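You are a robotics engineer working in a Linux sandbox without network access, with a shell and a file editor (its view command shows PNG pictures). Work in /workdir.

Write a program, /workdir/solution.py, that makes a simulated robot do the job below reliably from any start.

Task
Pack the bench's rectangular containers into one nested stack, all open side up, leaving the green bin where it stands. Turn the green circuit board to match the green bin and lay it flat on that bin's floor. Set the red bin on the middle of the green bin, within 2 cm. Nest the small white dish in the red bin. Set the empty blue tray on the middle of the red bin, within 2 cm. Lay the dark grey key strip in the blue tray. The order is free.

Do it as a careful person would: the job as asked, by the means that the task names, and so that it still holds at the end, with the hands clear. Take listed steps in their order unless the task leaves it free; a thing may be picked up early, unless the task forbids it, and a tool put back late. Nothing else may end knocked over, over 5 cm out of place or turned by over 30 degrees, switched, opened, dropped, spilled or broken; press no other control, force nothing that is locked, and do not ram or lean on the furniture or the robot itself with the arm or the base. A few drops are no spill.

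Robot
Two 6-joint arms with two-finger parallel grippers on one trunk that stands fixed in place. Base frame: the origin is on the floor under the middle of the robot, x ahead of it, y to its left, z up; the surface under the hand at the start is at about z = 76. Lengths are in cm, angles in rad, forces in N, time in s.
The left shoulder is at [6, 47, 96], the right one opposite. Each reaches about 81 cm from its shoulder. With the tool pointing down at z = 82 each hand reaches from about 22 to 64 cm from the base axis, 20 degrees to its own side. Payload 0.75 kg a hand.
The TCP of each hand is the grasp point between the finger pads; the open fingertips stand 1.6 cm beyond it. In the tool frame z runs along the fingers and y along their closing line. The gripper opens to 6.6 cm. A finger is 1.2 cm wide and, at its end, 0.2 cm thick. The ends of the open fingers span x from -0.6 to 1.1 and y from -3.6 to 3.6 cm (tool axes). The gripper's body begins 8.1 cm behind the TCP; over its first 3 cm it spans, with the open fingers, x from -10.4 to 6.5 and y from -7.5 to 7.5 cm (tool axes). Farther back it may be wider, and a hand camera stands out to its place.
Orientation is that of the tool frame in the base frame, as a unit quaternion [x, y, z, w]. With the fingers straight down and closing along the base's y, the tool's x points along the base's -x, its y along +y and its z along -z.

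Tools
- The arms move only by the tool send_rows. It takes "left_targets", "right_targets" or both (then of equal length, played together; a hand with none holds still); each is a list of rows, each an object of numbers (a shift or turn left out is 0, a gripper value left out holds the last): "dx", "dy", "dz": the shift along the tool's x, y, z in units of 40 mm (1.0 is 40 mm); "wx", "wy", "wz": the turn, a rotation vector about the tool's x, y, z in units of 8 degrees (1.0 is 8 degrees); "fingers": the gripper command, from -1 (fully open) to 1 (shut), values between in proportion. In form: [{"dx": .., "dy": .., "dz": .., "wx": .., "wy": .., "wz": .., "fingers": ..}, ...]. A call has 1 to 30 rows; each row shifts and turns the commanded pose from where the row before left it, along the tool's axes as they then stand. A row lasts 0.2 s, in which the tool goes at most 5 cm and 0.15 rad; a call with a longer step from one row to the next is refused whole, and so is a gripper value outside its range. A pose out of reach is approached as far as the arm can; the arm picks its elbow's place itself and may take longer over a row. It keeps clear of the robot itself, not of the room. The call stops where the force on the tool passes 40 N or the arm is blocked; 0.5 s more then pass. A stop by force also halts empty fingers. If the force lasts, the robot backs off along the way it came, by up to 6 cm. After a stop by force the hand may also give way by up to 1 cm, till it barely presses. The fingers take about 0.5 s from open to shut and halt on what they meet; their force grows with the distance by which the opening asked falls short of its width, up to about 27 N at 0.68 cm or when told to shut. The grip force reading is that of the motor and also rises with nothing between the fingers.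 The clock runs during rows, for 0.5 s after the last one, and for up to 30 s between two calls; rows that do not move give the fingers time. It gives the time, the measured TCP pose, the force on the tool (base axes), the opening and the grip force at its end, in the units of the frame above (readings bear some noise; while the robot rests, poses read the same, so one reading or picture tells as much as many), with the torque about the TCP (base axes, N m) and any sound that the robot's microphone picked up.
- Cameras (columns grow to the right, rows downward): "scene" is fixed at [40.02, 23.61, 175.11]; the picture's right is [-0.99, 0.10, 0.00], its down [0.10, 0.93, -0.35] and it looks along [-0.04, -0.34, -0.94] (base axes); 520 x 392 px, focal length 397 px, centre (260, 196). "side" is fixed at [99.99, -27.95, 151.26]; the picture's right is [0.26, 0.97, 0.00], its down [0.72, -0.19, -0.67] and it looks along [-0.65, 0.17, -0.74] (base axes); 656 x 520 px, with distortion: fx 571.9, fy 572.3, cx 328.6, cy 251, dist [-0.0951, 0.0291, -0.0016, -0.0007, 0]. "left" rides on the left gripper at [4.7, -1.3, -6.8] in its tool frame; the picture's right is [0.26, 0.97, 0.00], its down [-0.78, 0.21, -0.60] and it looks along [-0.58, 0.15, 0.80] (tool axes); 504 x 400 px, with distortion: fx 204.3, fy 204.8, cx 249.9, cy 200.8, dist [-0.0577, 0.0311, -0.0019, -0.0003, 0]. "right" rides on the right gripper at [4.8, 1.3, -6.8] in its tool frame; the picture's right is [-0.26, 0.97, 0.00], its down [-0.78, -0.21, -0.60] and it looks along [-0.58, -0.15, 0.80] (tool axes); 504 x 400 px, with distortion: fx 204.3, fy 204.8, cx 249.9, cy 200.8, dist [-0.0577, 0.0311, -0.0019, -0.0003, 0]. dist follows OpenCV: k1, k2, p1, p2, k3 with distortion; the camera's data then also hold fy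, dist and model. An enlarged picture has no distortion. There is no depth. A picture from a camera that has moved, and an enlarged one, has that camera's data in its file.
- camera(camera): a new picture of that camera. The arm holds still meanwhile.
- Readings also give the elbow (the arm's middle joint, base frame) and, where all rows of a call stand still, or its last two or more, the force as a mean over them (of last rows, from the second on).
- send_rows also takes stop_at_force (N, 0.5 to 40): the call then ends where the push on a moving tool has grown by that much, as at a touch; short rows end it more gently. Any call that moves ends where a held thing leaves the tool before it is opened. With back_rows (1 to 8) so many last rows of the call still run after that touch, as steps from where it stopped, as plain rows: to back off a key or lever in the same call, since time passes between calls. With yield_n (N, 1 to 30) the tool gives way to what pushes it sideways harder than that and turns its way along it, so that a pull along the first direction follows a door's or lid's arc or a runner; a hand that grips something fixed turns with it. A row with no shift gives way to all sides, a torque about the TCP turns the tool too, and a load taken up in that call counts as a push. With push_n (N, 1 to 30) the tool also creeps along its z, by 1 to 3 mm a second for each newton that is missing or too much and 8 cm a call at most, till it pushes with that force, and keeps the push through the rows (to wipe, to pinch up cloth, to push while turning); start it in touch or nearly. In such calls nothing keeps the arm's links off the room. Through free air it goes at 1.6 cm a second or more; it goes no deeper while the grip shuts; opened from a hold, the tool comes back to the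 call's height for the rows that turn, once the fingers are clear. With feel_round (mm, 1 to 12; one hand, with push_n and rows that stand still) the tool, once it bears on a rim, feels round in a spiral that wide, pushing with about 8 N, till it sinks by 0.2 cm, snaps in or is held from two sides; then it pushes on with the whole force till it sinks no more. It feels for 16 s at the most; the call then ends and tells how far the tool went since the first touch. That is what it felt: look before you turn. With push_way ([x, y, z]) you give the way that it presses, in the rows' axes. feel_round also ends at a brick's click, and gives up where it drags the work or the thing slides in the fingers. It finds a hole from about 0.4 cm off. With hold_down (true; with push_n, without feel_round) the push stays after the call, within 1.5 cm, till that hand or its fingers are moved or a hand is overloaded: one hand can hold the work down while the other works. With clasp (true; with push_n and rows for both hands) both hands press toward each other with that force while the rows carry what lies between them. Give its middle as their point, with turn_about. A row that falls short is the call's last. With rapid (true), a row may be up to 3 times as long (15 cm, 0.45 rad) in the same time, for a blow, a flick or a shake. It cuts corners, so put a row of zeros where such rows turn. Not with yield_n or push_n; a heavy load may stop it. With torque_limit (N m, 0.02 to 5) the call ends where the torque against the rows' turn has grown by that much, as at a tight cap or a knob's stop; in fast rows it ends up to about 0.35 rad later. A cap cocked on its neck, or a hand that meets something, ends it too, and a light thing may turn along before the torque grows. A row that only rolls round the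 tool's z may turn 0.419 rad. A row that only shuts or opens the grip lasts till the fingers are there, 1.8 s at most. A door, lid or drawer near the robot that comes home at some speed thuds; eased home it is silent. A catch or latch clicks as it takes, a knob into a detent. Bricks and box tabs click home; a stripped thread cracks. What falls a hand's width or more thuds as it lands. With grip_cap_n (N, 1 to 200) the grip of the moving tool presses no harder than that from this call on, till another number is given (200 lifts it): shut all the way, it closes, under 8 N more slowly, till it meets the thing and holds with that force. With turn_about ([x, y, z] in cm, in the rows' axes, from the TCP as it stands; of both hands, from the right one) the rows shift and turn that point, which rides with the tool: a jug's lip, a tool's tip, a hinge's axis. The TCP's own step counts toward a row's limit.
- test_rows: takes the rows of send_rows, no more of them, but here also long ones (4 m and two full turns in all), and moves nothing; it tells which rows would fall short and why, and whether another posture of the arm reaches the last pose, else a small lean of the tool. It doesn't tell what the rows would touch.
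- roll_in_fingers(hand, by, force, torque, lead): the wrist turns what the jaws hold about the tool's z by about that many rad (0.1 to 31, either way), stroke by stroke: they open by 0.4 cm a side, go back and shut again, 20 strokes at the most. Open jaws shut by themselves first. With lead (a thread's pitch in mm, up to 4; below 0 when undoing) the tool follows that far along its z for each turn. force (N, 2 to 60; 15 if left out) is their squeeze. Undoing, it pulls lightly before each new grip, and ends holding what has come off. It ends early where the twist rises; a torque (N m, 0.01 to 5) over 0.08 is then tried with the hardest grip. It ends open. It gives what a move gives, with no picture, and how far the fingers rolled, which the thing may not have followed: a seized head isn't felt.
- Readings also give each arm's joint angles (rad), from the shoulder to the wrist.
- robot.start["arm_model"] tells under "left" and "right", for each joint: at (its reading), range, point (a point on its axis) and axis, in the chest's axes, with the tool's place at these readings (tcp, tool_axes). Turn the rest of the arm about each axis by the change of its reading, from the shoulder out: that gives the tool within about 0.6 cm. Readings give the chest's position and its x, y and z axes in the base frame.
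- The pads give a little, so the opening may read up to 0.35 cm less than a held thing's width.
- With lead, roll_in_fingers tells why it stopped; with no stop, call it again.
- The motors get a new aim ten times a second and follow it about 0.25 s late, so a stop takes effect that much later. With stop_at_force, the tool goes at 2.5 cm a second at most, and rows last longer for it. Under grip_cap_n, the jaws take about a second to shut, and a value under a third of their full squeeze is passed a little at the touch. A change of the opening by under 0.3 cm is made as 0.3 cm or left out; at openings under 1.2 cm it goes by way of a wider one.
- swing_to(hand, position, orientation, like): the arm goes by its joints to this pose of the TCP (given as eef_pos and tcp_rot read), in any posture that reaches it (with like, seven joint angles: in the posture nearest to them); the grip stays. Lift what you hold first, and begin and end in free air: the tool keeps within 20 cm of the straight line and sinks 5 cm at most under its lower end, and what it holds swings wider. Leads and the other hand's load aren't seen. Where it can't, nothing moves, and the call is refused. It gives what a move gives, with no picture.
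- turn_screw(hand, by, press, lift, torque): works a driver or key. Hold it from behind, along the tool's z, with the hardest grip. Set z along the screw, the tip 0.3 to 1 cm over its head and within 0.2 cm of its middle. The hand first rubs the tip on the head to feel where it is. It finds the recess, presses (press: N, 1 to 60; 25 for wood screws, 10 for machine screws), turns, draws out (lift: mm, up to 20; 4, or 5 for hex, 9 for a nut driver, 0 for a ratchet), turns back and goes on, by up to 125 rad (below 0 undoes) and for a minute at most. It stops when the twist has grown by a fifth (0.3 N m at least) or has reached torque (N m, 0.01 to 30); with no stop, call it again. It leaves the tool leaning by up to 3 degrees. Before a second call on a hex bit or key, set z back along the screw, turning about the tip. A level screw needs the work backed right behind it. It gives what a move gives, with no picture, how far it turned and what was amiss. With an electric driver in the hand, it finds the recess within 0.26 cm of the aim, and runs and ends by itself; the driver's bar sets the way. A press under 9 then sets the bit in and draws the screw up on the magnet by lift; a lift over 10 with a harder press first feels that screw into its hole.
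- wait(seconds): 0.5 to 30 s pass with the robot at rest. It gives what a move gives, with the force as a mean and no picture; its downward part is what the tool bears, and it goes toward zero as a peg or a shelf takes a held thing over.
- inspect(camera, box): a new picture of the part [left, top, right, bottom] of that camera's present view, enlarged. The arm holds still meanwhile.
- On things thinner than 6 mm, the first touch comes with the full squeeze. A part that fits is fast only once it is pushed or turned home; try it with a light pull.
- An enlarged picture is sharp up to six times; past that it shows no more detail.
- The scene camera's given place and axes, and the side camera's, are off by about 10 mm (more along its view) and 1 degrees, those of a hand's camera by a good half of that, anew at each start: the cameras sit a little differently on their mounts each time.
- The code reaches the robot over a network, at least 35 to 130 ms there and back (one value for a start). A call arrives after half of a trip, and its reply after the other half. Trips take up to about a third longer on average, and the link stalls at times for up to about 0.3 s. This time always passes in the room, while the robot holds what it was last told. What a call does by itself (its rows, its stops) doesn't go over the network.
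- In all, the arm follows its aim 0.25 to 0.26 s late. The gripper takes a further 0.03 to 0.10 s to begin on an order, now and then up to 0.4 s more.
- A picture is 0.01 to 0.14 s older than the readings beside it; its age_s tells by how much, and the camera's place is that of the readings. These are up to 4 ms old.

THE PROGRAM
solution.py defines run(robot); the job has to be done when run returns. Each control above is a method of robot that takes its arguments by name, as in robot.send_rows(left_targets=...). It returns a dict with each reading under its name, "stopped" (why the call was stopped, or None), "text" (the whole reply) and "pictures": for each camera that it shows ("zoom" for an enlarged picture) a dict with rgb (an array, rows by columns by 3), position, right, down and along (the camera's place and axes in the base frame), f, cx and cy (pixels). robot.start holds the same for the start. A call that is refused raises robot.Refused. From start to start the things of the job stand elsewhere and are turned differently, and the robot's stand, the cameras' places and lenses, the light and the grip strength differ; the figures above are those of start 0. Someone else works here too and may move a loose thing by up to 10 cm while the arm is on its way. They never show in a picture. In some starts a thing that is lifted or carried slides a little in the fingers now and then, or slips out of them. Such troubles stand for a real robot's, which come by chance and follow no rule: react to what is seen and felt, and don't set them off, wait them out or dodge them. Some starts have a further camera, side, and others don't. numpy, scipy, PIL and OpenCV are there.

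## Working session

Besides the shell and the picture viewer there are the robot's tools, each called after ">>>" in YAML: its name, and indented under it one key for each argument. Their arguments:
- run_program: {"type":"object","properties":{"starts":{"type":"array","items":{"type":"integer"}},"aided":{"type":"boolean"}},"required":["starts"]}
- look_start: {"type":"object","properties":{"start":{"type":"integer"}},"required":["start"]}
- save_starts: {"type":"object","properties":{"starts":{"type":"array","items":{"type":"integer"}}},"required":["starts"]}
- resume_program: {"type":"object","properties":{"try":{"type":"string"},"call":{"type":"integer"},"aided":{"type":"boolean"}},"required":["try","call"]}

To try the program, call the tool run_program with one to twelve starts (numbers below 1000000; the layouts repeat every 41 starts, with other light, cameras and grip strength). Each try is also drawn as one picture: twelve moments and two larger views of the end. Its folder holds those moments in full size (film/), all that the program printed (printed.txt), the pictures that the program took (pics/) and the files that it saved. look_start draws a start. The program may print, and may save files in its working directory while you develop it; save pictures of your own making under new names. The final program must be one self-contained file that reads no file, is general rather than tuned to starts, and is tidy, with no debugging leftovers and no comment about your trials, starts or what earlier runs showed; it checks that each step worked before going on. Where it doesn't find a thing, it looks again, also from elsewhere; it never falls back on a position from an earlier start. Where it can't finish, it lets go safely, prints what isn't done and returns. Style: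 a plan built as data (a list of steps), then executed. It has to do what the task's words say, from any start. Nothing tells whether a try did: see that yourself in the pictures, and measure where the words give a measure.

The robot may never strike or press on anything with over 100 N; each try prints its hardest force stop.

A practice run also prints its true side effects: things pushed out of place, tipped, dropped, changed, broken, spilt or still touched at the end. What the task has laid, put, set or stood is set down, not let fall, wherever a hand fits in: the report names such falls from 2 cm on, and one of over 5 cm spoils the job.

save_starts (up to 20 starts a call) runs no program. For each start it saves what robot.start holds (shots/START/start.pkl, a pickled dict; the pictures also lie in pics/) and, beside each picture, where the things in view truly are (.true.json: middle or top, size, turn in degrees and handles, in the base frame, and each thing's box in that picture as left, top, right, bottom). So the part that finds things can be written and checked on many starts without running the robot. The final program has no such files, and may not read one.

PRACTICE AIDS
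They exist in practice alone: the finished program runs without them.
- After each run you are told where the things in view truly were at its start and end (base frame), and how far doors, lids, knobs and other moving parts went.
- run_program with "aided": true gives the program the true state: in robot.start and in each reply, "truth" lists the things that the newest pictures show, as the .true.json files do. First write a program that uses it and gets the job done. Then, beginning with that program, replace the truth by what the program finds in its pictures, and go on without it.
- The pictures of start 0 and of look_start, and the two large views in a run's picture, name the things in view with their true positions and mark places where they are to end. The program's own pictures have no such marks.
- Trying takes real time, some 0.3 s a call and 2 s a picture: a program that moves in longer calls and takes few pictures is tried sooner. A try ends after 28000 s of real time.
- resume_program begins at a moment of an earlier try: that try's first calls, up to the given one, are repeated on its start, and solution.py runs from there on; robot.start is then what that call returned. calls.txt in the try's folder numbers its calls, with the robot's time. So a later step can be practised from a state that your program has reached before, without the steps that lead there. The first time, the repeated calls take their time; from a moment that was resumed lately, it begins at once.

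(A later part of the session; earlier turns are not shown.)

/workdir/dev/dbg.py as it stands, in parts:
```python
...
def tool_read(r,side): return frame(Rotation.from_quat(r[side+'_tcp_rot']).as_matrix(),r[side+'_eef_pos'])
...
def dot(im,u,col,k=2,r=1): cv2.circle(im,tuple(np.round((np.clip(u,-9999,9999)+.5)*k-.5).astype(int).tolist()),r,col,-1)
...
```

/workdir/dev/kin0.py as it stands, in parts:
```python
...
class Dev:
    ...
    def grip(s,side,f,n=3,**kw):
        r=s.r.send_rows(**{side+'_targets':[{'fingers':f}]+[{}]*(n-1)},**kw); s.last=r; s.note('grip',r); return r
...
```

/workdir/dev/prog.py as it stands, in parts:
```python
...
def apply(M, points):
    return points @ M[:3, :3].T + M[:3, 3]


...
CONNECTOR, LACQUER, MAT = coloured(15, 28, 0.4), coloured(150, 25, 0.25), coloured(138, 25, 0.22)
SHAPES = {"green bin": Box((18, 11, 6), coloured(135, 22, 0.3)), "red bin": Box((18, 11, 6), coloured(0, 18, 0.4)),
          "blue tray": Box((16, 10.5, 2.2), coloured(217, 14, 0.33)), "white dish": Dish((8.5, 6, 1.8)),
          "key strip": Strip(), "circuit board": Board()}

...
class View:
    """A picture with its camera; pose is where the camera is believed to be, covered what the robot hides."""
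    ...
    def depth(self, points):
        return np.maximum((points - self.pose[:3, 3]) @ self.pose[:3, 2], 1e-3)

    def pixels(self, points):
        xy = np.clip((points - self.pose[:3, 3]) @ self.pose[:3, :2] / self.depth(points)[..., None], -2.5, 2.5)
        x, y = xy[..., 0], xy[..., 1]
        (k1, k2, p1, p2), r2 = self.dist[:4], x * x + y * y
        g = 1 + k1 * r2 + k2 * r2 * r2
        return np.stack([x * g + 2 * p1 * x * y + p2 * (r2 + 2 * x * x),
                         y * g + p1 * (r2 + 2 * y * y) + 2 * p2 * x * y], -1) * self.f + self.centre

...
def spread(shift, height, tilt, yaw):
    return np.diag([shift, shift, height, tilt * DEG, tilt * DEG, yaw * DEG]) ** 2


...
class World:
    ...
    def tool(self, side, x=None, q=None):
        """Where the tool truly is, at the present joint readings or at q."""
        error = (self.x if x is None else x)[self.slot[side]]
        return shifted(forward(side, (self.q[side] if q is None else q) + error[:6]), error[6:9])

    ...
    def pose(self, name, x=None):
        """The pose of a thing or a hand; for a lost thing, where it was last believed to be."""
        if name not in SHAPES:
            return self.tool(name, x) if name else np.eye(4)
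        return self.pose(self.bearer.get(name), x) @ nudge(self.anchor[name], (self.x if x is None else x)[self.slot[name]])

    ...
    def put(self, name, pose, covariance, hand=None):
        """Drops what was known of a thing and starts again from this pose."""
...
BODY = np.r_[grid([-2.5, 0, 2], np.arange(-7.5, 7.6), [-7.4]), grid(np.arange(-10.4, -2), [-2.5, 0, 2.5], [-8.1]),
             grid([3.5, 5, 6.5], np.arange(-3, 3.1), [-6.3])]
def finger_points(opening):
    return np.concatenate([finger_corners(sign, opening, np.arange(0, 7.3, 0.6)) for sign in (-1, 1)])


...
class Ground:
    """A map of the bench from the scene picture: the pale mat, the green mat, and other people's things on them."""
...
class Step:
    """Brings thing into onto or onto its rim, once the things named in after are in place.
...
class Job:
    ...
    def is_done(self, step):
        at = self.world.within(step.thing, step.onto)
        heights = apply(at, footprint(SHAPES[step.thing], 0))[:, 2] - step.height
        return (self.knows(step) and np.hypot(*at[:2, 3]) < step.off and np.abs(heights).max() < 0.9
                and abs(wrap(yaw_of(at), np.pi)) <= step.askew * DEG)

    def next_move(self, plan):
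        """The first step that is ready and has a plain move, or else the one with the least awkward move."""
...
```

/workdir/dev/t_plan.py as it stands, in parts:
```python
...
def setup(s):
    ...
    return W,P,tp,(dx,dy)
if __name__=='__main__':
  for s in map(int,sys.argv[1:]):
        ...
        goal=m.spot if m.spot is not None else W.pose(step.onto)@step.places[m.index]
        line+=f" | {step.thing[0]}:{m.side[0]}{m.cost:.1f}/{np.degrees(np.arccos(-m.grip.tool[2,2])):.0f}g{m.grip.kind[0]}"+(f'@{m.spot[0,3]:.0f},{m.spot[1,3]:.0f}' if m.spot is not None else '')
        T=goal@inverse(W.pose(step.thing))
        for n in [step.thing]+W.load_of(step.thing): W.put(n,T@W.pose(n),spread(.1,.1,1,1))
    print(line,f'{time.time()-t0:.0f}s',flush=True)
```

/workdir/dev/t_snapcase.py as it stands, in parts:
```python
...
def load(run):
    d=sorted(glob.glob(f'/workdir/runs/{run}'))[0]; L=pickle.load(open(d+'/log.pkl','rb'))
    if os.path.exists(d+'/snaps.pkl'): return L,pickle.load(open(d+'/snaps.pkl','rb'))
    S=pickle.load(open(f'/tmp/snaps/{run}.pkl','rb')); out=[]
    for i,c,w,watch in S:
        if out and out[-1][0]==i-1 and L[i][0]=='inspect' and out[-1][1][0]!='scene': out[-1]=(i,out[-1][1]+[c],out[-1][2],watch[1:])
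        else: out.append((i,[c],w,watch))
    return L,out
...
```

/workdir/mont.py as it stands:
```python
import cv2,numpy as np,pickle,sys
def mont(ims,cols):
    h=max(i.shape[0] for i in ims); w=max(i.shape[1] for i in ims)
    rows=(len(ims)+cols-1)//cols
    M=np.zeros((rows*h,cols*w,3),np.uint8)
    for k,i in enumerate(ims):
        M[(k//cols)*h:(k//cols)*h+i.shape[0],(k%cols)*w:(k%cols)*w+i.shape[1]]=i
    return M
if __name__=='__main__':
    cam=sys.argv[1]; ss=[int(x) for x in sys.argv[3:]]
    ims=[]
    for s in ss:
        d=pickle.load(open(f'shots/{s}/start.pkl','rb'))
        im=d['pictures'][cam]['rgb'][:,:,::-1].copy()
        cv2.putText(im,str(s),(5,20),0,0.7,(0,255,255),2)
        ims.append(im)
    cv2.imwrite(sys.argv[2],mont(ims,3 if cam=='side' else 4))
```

```bash
cd /workdir/dev; export OMP_NUM_THREADS=1 OPENBLAS_NUM_THREADS=1; cat > t_plan2.py <<'EOF'
from t_plan import *
import prog
LISTED=[
    Step("circuit board", "in", "green bin", (0, -3, 3), ((0, -0.4, 0.4, -0.7, 0.7), (0, -1, 1, -1.6, 1.6)), off=3, askew=10),
    Step("red bin", "on", "green bin", (9, -9), after=("circuit board",)),
    Step("white dish", "in", "red bin", (0, -15, 15, 90), ((0, -1.5, 1.5, -3, 3), (0, -0.6, 0.6, -1.2, 1.2)), off=6, after=("red bin",)),
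    Step("blue tray", "on", "red bin", (17, -17), after=("red bin", "white dish")),
    Step("key strip", "in", "blue tray", (0, -12, 12, -24, 24), ((0,), (0, -1.2, 1.2)), off=4.5, after=("blue tray",)),
]
def play(s,plan):
    W,P,tp,off=setup(s); line=f'{s:2d}'; t0=time.time()
    if len(tp)<6: return f'{line} missing {set(SHAPES)-set(tp)}'
    J=Job.__new__(Job); J.world=W; J.planner=P
    for k in range(10):
        P.ground=Ground(W,P.view); todo=[st for st in plan if not J.is_done(st)]
        if not todo: break
        step,m=J.next_move(plan)
        if m.grip is None: line+=' FAIL '+str([t.thing for t in todo]); break
        goal=m.spot if m.spot is not None else W.pose(step.onto)@step.places[m.index]
        line+=f" | {step.thing[0]}:{m.side[0]}{m.cost:.1f}/{np.degrees(np.arccos(-m.grip.tool[2,2])):.0f}g{m.grip.kind[0]}"+(f'@' if m.spot is not None else '')
        W.put(step.thing,goal,spread(.1,.1,1,1))
    return line+f' {time.time()-t0:.0f}s'
if __name__=='__main__':
    for s in map(int,sys.argv[2:]): print(play(s,LISTED if sys.argv[1]=='L' else prog.PLAN),flush=True)
EOF
(python t_plan2.py L $(seq 0 20) > /tmp/pa.txt 2>&1 &) ; python t_plan2.py L $(seq 21 40) > /tmp/pb.txt 2>&1; sleep 20; cat /tmp/pa.txt /tmp/pb.txt
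```

```text
 0 | c:l7.6/8g0@ | c:r1.7/8g0 | r:r0.1/0g0 | w:r0.8/8g6 | b:r2.4/16g8 | k:r2.0/8g1 16s
 1 | c:r7.0/0g1 | r:r0.0/0g0 | w:r1.0/0g6 | b:r1.8/8g6 | k:r0.7/0g0 9s
 2 | c:l11.6/24g0@ | c:r2.0/0g0 | r:r0.4/16g0 | w:r0.8/16g6 | b:r2.7/16g8 | k:r2.2/32g0 7s
 3 | c:l7.8/8g0@ | c:r1.1/0g0 | r:r0.6/8g0 | w:r0.9/8g6 | b:r2.6/8g6 | k:r4.4/0g0 18s
 4 | c:r7.9/24g0 | r:r0.0/0g0 | w:r2.5/16g6 | b:r1.6/0g3 FAIL ['key strip'] 34s
 5 | c:l8.0/8g0@ | c:r1.8/8g0 | r:r0.1/0g0 | w:r0.7/8g6 | b:r2.2/16g6 | k:r1.5/16g0 17s
 6 | c:l8.1/8g0@ | c:r1.9/8g0 | r:r0.1/8g0 | w:r0.7/8g6 | b:r2.0/16g6 FAIL ['key strip'] 22s
 7 | c:l12.8/8g0@ | c:r5.6/24g0 | r:r2.0/16g6 | w:r1.4/16g9 | b:r3.8/32g6 | k:r4.8/32g2 8s
 8 | c:l8.0/8g0@ | c:r1.8/8g0 | r:r0.0/0g0 | w:r1.0/8g9 | b:r2.0/16g6 | k:r0.6/8g0 13s
 9 | c:l10.0/8g1@ | c:r1.5/8g0 | r:r0.1/0g0 | w:r0.7/8g6 | b:r2.0/0g6 | k:r1.1/16g0 15s
10 | c:l11.0/24g0@ | c:r2.4/0g0 | r:r0.4/16g0 | w:r1.8/16g9 | b:r3.3/32g6 | k:r5.4/24g1 8s
11 | c:l11.5/8g1@ | c:r1.6/0g0 | r:r0.1/0g0 | w:r0.8/8g6 | b:r1.7/8g6 | k:r7.0/16g1 11s
12 | c:l8.7/8g0@ | c:r1.6/0g0 | r:r0.0/0g0 | w:r1.6/16g9 | b:r1.6/8g6 | k:r5.0/16g0 17s
13 | c:l7.5/16g0@ | c:r1.5/8g0 | r:r0.0/0g0 | w:r0.8/8g6 | b:r1.6/8g6 | k:r2.0/24g0 20s
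14 | c:l15.4/8g0@ | c:r6.0/16g0 | r:r2.2/32g0 | w:r5.1/24g6 | b:r5.9/40g7 | k:r7.9/40g1 8s
15 | c:l11.2/8g0@ | c:r4.0/16g0 | r:r0.4/16g0 | w:r1.0/8g9 | b:r2.9/8g6 | k:r2.3/24g1 11s
16 | c:l10.6/32g0@ | c:r1.7/0g0 | r:r0.0/0g0 | w:r0.7/0g6 | b:r2.1/16g6 FAIL ['key strip'] 26s
17 | c:l8.6/24g0@ | c:r2.0/8g0 | r:r0.0/0g0 | w:r1.0/8g6 | b:r1.8/8g6 | k:r7.9/8g1 27s
18 | c:l10.3/8g0@ | c:r2.3/8g0 | r:r0.1/8g0 | w:r1.1/0g6 | b:r1.8/8g6 | k:r1.1/16g0 19s
19 | c:l7.9/8g0@ | c:r1.4/0g0 | r:r0.0/0g0 | w:r0.7/8g9 | b:r1.6/8g0 | k:r2.8/0g0 31s
20 | c:l9.1/16g0@ | c:r3.0/16g0 | r:r0.4/16g0 | w:r1.2/16g6 | b:r3.9/32g8 | k:r1.7/24g0 15s
21 | c:l12.2/16g0@ | c:r1.1/8g0 | r:r0.7/0g0 | w:r0.3/8g9 | b:r3.7/16g6 | k:r2.6/32g0 9s
22 | c:l10.0/24g0@ | c:r2.1/0g0 | r:r0.4/16g0 | w:r1.2/8g9 | b:r4.0/32g6 | k:r1.1/24g0 9s
23 | c:r5.1/24g0 | r:r0.0/0g0 | w:r0.7/8g6 | b:r1.7/8g6 | k:r10.0/8g1 26s
24 | c:l8.3/8g0@ | c:r1.1/0g0 | r:r0.5/0g0 | w:r3.0/16g9 | b:r2.0/8g6 | k:r0.4/8g0 16s
25 | c:l12.5/24g0@ | c:r1.3/0g0 | r:r0.1/0g0 | w:r1.0/0g9 | b:r1.9/16g6 | k:r0.9/16g0 14s
26 | c:l7.7/8g0@ | c:r1.8/8g0 | r:r0.0/0g0 | w:r0.6/8g6 | b:r1.7/8g6 FAIL ['key strip'] 38s
27 | c:l7.9/0g0@ | c:r1.8/8g0 | r:r0.0/0g0 | w:r1.1/8g9 | b:r1.7/8g6 | k:r7.4/40g1 18s
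28 | c:l7.6/16g0@ | c:r1.5/0g0 | r:r0.0/0g0 | w:r0.9/8g9 | b:r1.7/8g6 | k:r3.4/32g0 22s
29 | c:l7.9/8g0@ | c:r1.5/8g0 | r:r0.1/8g0 | w:r0.7/0g6 | b:r3.8/24g8 | k:r1.5/16g0 14s
30 | c:l7.8/16g0@ | c:r1.2/8g0 | r:r0.1/0g0 | w:r2.5/16g9 | b:r1.7/8g6 | k:r8.6/32g1 38s
31 | c:l8.3/16g0@ | c:r1.3/0g0 | r:r0.1/0g0 | w:r0.8/8g6 | b:r2.4/0g6 | k:r2.2/16g1 17s
32 | c:l8.5/16g0@ | c:r1.2/8g0 | r:r0.0/0g0 | w:r1.3/16g9 | b:r1.8/8g6 | k:r1.3/16g0 18s
33 | c:l9.1/24g0@ | c:r1.8/8g0 | r:r0.3/16g0 | w:r1.1/16g9 | b:r5.6/24g8 | k:r2.7/24g0 14s
34 | c:l8.0/8g0@ | c:r1.7/8g0 | r:r0.0/0g0 | w:r1.1/8g9 | b:r2.1/16g6 | k:r0.6/8g0 19s
35 FAIL ['circuit board', 'red bin', 'white dish', 'blue tray', 'key strip'] 1s
36 | c:l7.5/8g0@ | c:r1.7/8g0 | r:r0.1/8g0 | w:r1.3/0g7 | b:r2.0/16g6 | k:r1.2/16g0 18s
37 | c:l8.0/0g0@ | c:r1.4/8g0 | r:r0.0/0g0 | w:r0.8/0g6 | b:r1.6/8g6 FAIL ['key strip'] 44s
38 | c:l13.3/8g0@ | c:r2.3/16g0 | r:r0.0/0g0 | w:r1.1/8g9 | b:r1.6/8g6 | k:r7.8/40g1 20s
39 | c:l7.4/8g0@ | c:r1.8/8g0 | r:r0.1/0g0 | w:r1.5/0g9 | b:r2.6/24g8 | k:r1.2/8g0 26s
40 | c:l8.3/8g0@ | c:r1.1/0g0 | r:r0.4/0g3 | w:r1.3/8g9 | b:r2.9/8g6 | k:r4.2/0g0 20s
```

```bash
cd /workdir; grep -H -E "While|STOP|MOVED" runs/01[2-4]_*/debug.txt | cut -c1-200 | sed 's/runs\///; s/\/debug.txt//' | head -60; cd dev;  export OMP_NUM_THREADS=1 OPENBLAS_NUM_THREADS=1; python t_slide.py "014_*" | head -40
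```

```text
012_start10:While putting the circuit board in the green bin: the circuit board is not seen where it was.
012_start29:While putting the circuit board in the green bin: the circuit board lies elsewhere than planned for.
012_start7:While putting the circuit board in the green bin: the circuit board lies elsewhere than planned for.
012_start9:While putting the circuit board in the green bin: the circuit board lies elsewhere than planned for.
012_start9:While putting the circuit board in the green bin: the circuit board lies elsewhere than planned for.
012_start9:While putting the circuit board in the green bin: the circuit board lies elsewhere than planned for.
012_start9:While putting the circuit board in the green bin: the circuit board lies elsewhere than planned for.
012_start9:While putting the circuit board in the green bin: the circuit board lies elsewhere than planned for.
013_start13:While putting the circuit board in the green bin: the circuit board does not stay put in the fingers.
013_start15:[22] STOP stopped in row 5 (left hand): the held thing left the tool; the commanded pose is now the measured one
013_start15:While putting the circuit board in the green bin: the left arm did not finish its move: stopped in row 5 (left hand): the held thing left the tool.
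013_start16:[145] STOP stopped in row 6 (right hand): the force on the tool passed its limit at 41 N (the readings are from after the stop); the commanded pose is now the measured one
013_start16:While putting the red bin on the green bin: the right arm did not finish its move: stopped in row 6 (right hand): the force on the tool passed its limit at 41 N (the reading
013_start17:While putting the circuit board in the green bin: the circuit board is not seen where it was.
013_start18:[52] STOP stopped in row 5 (right hand): the held thing left the tool; the commanded pose is now the measured one
013_start18:While putting the circuit board in the green bin: the right arm did not finish its move: stopped in row 5 (right hand): the held thing left the tool.
013_start18:While putting the white dish in the red bin: the white dish does not stay put in the fingers.
013_start18:While putting the red bin on the green bin: there is no way to carry the red bin on.
013_start18:[248] STOP stopped in row 8 (right hand): the held thing left the tool; the commanded pose is now the measured one
013_start18:While putting the circuit board in the green bin: the right arm did not finish its move: stopped in row 8 (right hand): the held thing left the tool.
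013_start20:[23] STOP stopped in row 7 (left hand): the held thing left the tool; the commanded pose is now the measured one
013_start20:While putting the circuit board in the green bin: the left arm did not finish its move: stopped in row 7 (left hand): the held thing left the tool.
013_start20:While putting the key strip in the blue tray: there is no way to carry the key strip on.
013_start6:While putting the circuit board in the green bin: the circuit board is not seen where it was.
014_start23:While putting the circuit board in the green bin: the circuit board is not seen where it was.
014_start23:[62] STOP stopped in row 7 (right hand): the held thing left the tool; the commanded pose is now the measured one
014_start23:While putting the circuit board in the green bin: the right arm did not finish its move: stopped in row 7 (right hand): the held thing left the tool.
014_start26:[23] STOP stopped in row 11 (left hand): the held thing left the tool; the commanded pose is now the measured one
014_start26:While putting the circuit board in the green bin: the left arm did not finish its move: stopped in row 11 (left hand): the held thing left the tool.
014_start27:While putting the circuit board in the green bin: the circuit board is not seen where it was.
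014_start28:[48] r: <circu 3r 2s E0.32 v0.7s0.74 @45.5,5.1,75.3 t0> | circu v0.7s0.74 d7.0,1 MOVED
014_start28:While putting the circuit board in the green bin: the circuit board lies elsewhere than planned for.
014_start18 circuit board: [23]0.5,0.7,0.0/t3 | circuit board: [51]0.3,0.3,0.5/t6 | white dish: [81]0.1,0.0,-0.2/t1 | key strip: [105]-0.0,-0.2,0.0/t1 | red bin: [129]-0.0,-0.0,0.1/t1 | blue tray: [152]-0.1,0.1,0.7/t3
014_start21 circuit board: [22]0.1,-0.2,0.1/t0 | circuit board: [48]0.2,0.2,-0.2/t1 | white dish: [73]-0.0,0.2,0.3/t1 | key strip: [99]-0.6,0.5,-0.2/t1 | red bin: [125]-0.2,-0.2,0.3/t2 | blue tray: [153]-0.2,-0.2,0.2/t3
014_start23 circuit board: [37]0.3,-0.1,0.1/t3 | None:  | circuit board: [79]-0.2,0.3,0.1/t8 [80]0.2,0.3,0.1/t2 | white dish: [108]0.0,0.1,0.1/t1 | key strip: [133]0.2,-0.5,-0.3/t4 | red bin: [159]-0.1,0.1,-0.0/t2 | blue tray: [182]-0.2,-0.1,-0.1/t1
014_start24 circuit board: [23]-0.2,0.1,-0.1/t0 | circuit board: [51]-0.2,0.1,0.2/t1 | white dish: [75]0.0,0.0,0.1/t0 | key strip: [100]-0.6,0.0,0.2/t3 | red bin: [125]0.1,0.2,1.2/t1 | blue tray: [149]-0.0,-0.3,0.1/t1
014_start25 circuit board: [22]-0.2,-0.8,-0.0/t1 | circuit board: [51]0.1,-0.2,0.4/t1 | white dish: [76]0.0,-0.0,-0.0/t1 [79]0.0,-0.0,0.5/t1 | key strip: [101]-0.7,-0.2,-0.2/t0 | red bin: [129]0.1,-0.1,0.1/t2 | blue tray: [153]-0.4,0.0,-0.2/t3
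014_start26 None:  | circuit board: [38]0.4,-0.5,-0.5/t1 | circuit board: [67]-0.0,0.1,0.1/t3 | white dish: [90]0.1,-0.1,-0.0/t1 | key strip: [116]0.1,0.3,-0.0/t2 | red bin: [140]-0.1,0.2,0.1/t1 | blue tray: [165]0.0,-0.0,0.3/t5
014_start27 circuit board: [32]0.6,0.4,-0.3/t0 | circuit board: [63]0.2,-0.2,0.2/t1 | white dish: [89]-0.1,-0.1,-0.1/t2 | key strip: [114]-0.1,0.0,0.1/t1 | red bin: [140]0.0,0.1,0.4/t1 | blue tray: [164]0.1,-0.1,0.1/t1
014_start28 circuit board: [23]0.3,0.7,0.3/t0 | circuit board: [65]-0.5,0.2,0.2/t0 | white dish: [90]-0.0,0.3,0.3/t1 | key strip: [115]-0.7,1.0,0.2/t1 | red bin: [142]-0.2,-0.5,0.2/t1 | blue tray: [165]-0.2,0.0,0.1/t7
```

```bash
cd /workdir/dev; ls /workdir/runs/014_start26/ | head -80 | tr '\n' ' '; ls /workdir/runs/014_start26/film /workdir/runs/014_start26/pics | head -30; cat show.py
```

```text
calls.txt debug.txt film film.png log.pkl pics printed.txt snaps.pkl solution.py v003_scene.jpg v004_scene.jpg v005_scene.jpg v006_scene.jpg v007_scene.jpg v008_scene.jpg v009_scene.jpg v013_left.jpg v015_left.jpg v017_left.jpg v022_left.jpg v022_scene.jpg v028_scene.jpg v029_scene.jpg v031_left.jpg v033_left.jpg v037_left.jpg v037_scene.jpg v040_left.jpg v040_scene.jpg v044_left.jpg v044_scene.jpg v051_left.jpg v053_scene.jpg v057_right.jpg v060_right.jpg v062_right.jpg v066_right.jpg v066_scene.jpg v069_right.jpg v069_scene.jpg v072_right.jpg v072_scene.jpg v079_right.jpg v081_scene.jpg v083_right.jpg v085_right.jpg v089_right.jpg v089_scene.jpg v092_right.jpg v092_scene.jpg v095_right.jpg v095_scene.jpg v103_right.jpg v105_scene.jpg v106_scene.jpg v108_right.jpg v110_right.jpg v115_right.jpg v115_scene.jpg v118_right.jpg v118_scene.jpg v121_right.jpg v121_scene.jpg v128_right.jpg v130_scene.jpg v131_scene.jpg v133_right.jpg v135_right.jpg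 v139_right.jpg v139_scene.jpg v142_right.jpg v142_scene.jpg v146_right.jpg v146_scene.jpg v152_right.jpg v154_scene.jpg v155_scene.jpg v157_right.jpg v159_right.jpg v164_right.jpg /workdir/runs/014_start26/film:
00_0s.png
01_12s.png
02_76s.png
03_90s.png
04_124s.png
05_142s.png
06_192s.png
07_219s.png
08_248s.png
09_290s.png
10_347s.png
11_374s.png

/workdir/runs/014_start26/pics:
000_left.json
000_left.png
000_right.json
000_right.png
000_scene.json
000_scene.png
000_side.json
000_side.png
004_scene.json
004_scene.png
005_zoom.json
005_zoom.png
006_zoom.json
006_zoom.png
007_zoom.json
import sys,glob,cv2; sys.path.insert(0,'/workdir')
from mont import mont
d=sorted(glob.glob(f'/workdir/runs/{sys.argv[1]}*'))[0]; fs=sorted(glob.glob(d+'/v*.jpg'))
if len(sys.argv)>2: fs=[f for f in fs if int(f.split('/')[-1][1:4]) in map(int,sys.argv[2:])]
ims=[]
w=(756 if len(fs)<=4 else 504 if len(fs)<=9 else 378)
for f in fs:
    im=cv2.imread(f); im=cv2.resize(im,(w,int(im.shape[0]*w/im.shape[1])),interpolation=cv2.INTER_AREA); cv2.putText(im,f.split('/')[-1][1:-4],(5,18),0,.6,(0,255,255),2); ims.append(im)
cv2.imwrite('/workdir/viz/t.png',mont(ims,min(len(ims),1512//w)))
```

```bash
cd /workdir/dev; export OMP_NUM_THREADS=1; cat > t_body.py <<'EOF'
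from dbg import *
ims=[]
for s in (0,3,5,9):
    d=pickle.load(open(f'/workdir/shots/{s}/start.pkl','rb'))
    for cam in ('side','scene'):
        if cam not in d['pictures']: continue
        v=View('scene',d['pictures'][cam])
        for side in ('left','right'):
            T=tool_read(d,side); c=v.pixels(apply(T,np.array([[0,0,-10.]])))[0]
            k=4; h=int(v.f[0]*17/v.depth(T[:3,3]))
            im=cv2.resize(np.clip(d['pictures'][cam]['rgb'][:,:,::-1].astype(np.float32)/255,0,1)**0.55*255,None,fx=k,fy=k,interpolation=cv2.INTER_CUBIC).clip(0,255).astype(np.uint8)
            for u in v.pixels(apply(T,BODY)): dot(im,u,(0,255,255),k,2)
            for u in v.pixels(apply(T,finger_points(6.6))): dot(im,u,(255,0,255),k,1)
            im=cv2.getRectSubPix(im,(2*h*k,2*h*k),tuple((c*k).tolist())); ims.append(cv2.resize(im,(370,370),interpolation=cv2.INTER_AREA))
cv2.imwrite('/workdir/viz/t.png',mont(ims[:12],4))
EOF
python t_body.py
```

```text
(no output)
```

View /workdir/viz/t.png

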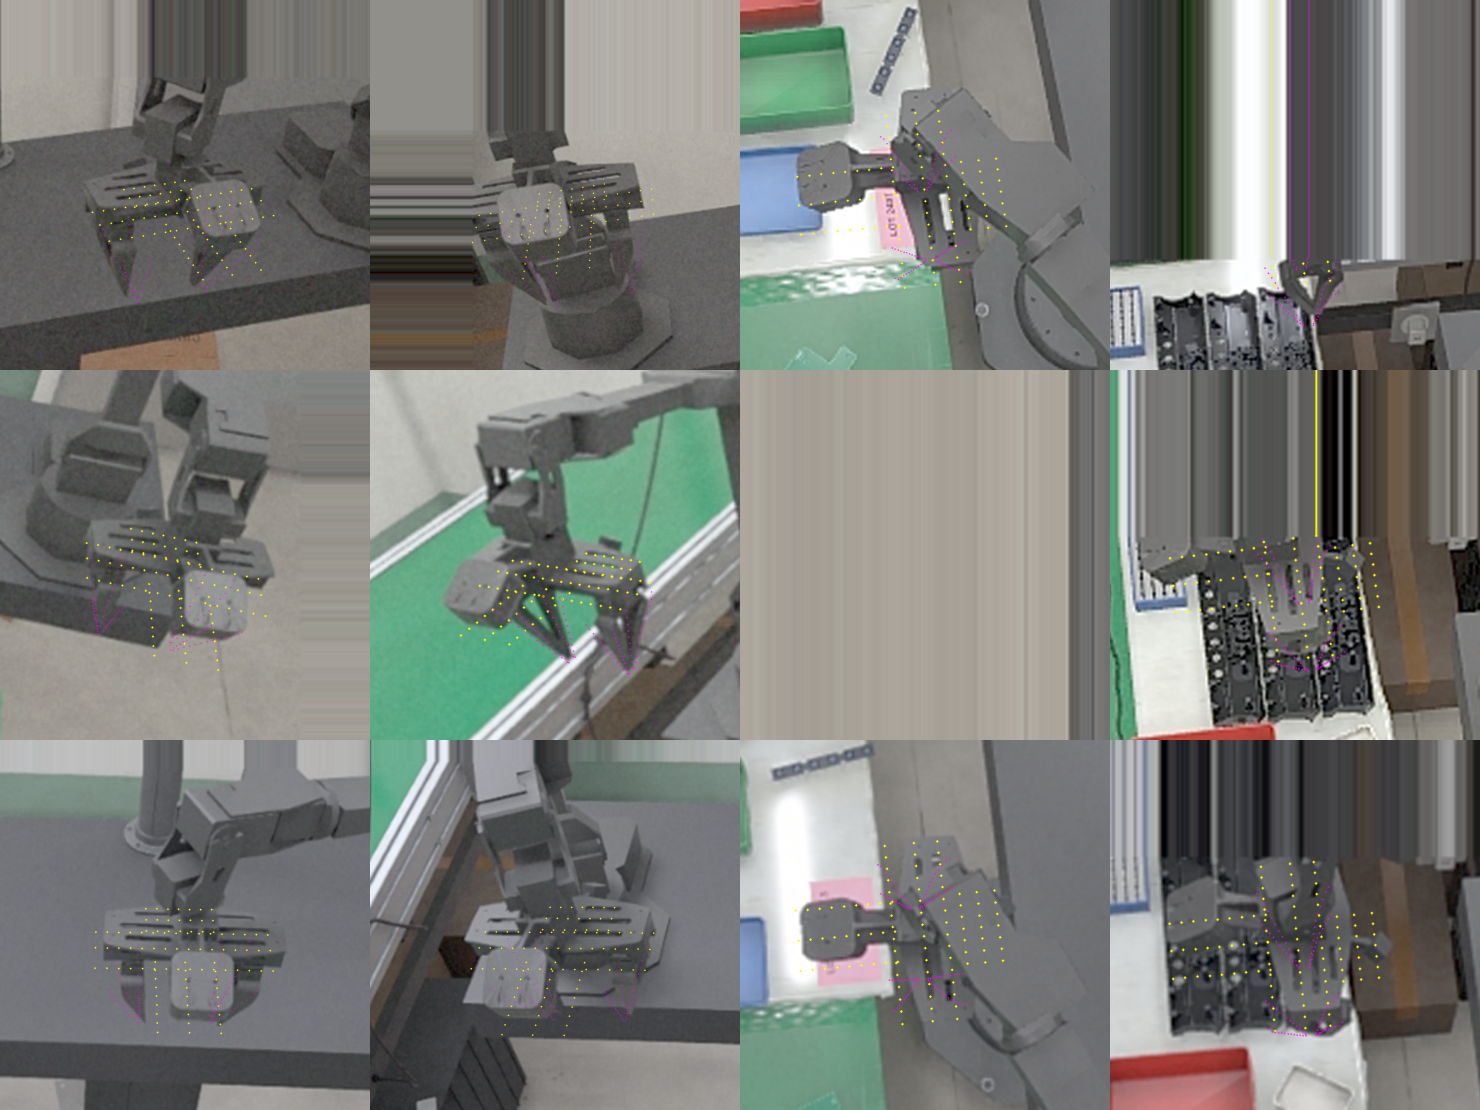

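```bash
cd /workdir/dev; export OMP_NUM_THREADS=1; python - <<'EOF'
from dbg import *
L=pickle.load(open('/workdir/runs/014_start26/log.pkl','rb'))
ims=[]
for i in (8,108,110,128,176,179):
    for k,p in L[i][2]['pictures'].items():
        im=(np.clip(p['rgb'][:,:,::-1]/255.,0,1)**.7*255).astype(np.uint8); ims.append(cv2.resize(im,(504,400)))
cv2.imwrite('/workdir/viz/t.png',mont(ims,3))
EOF
```

```text
(no output)
```

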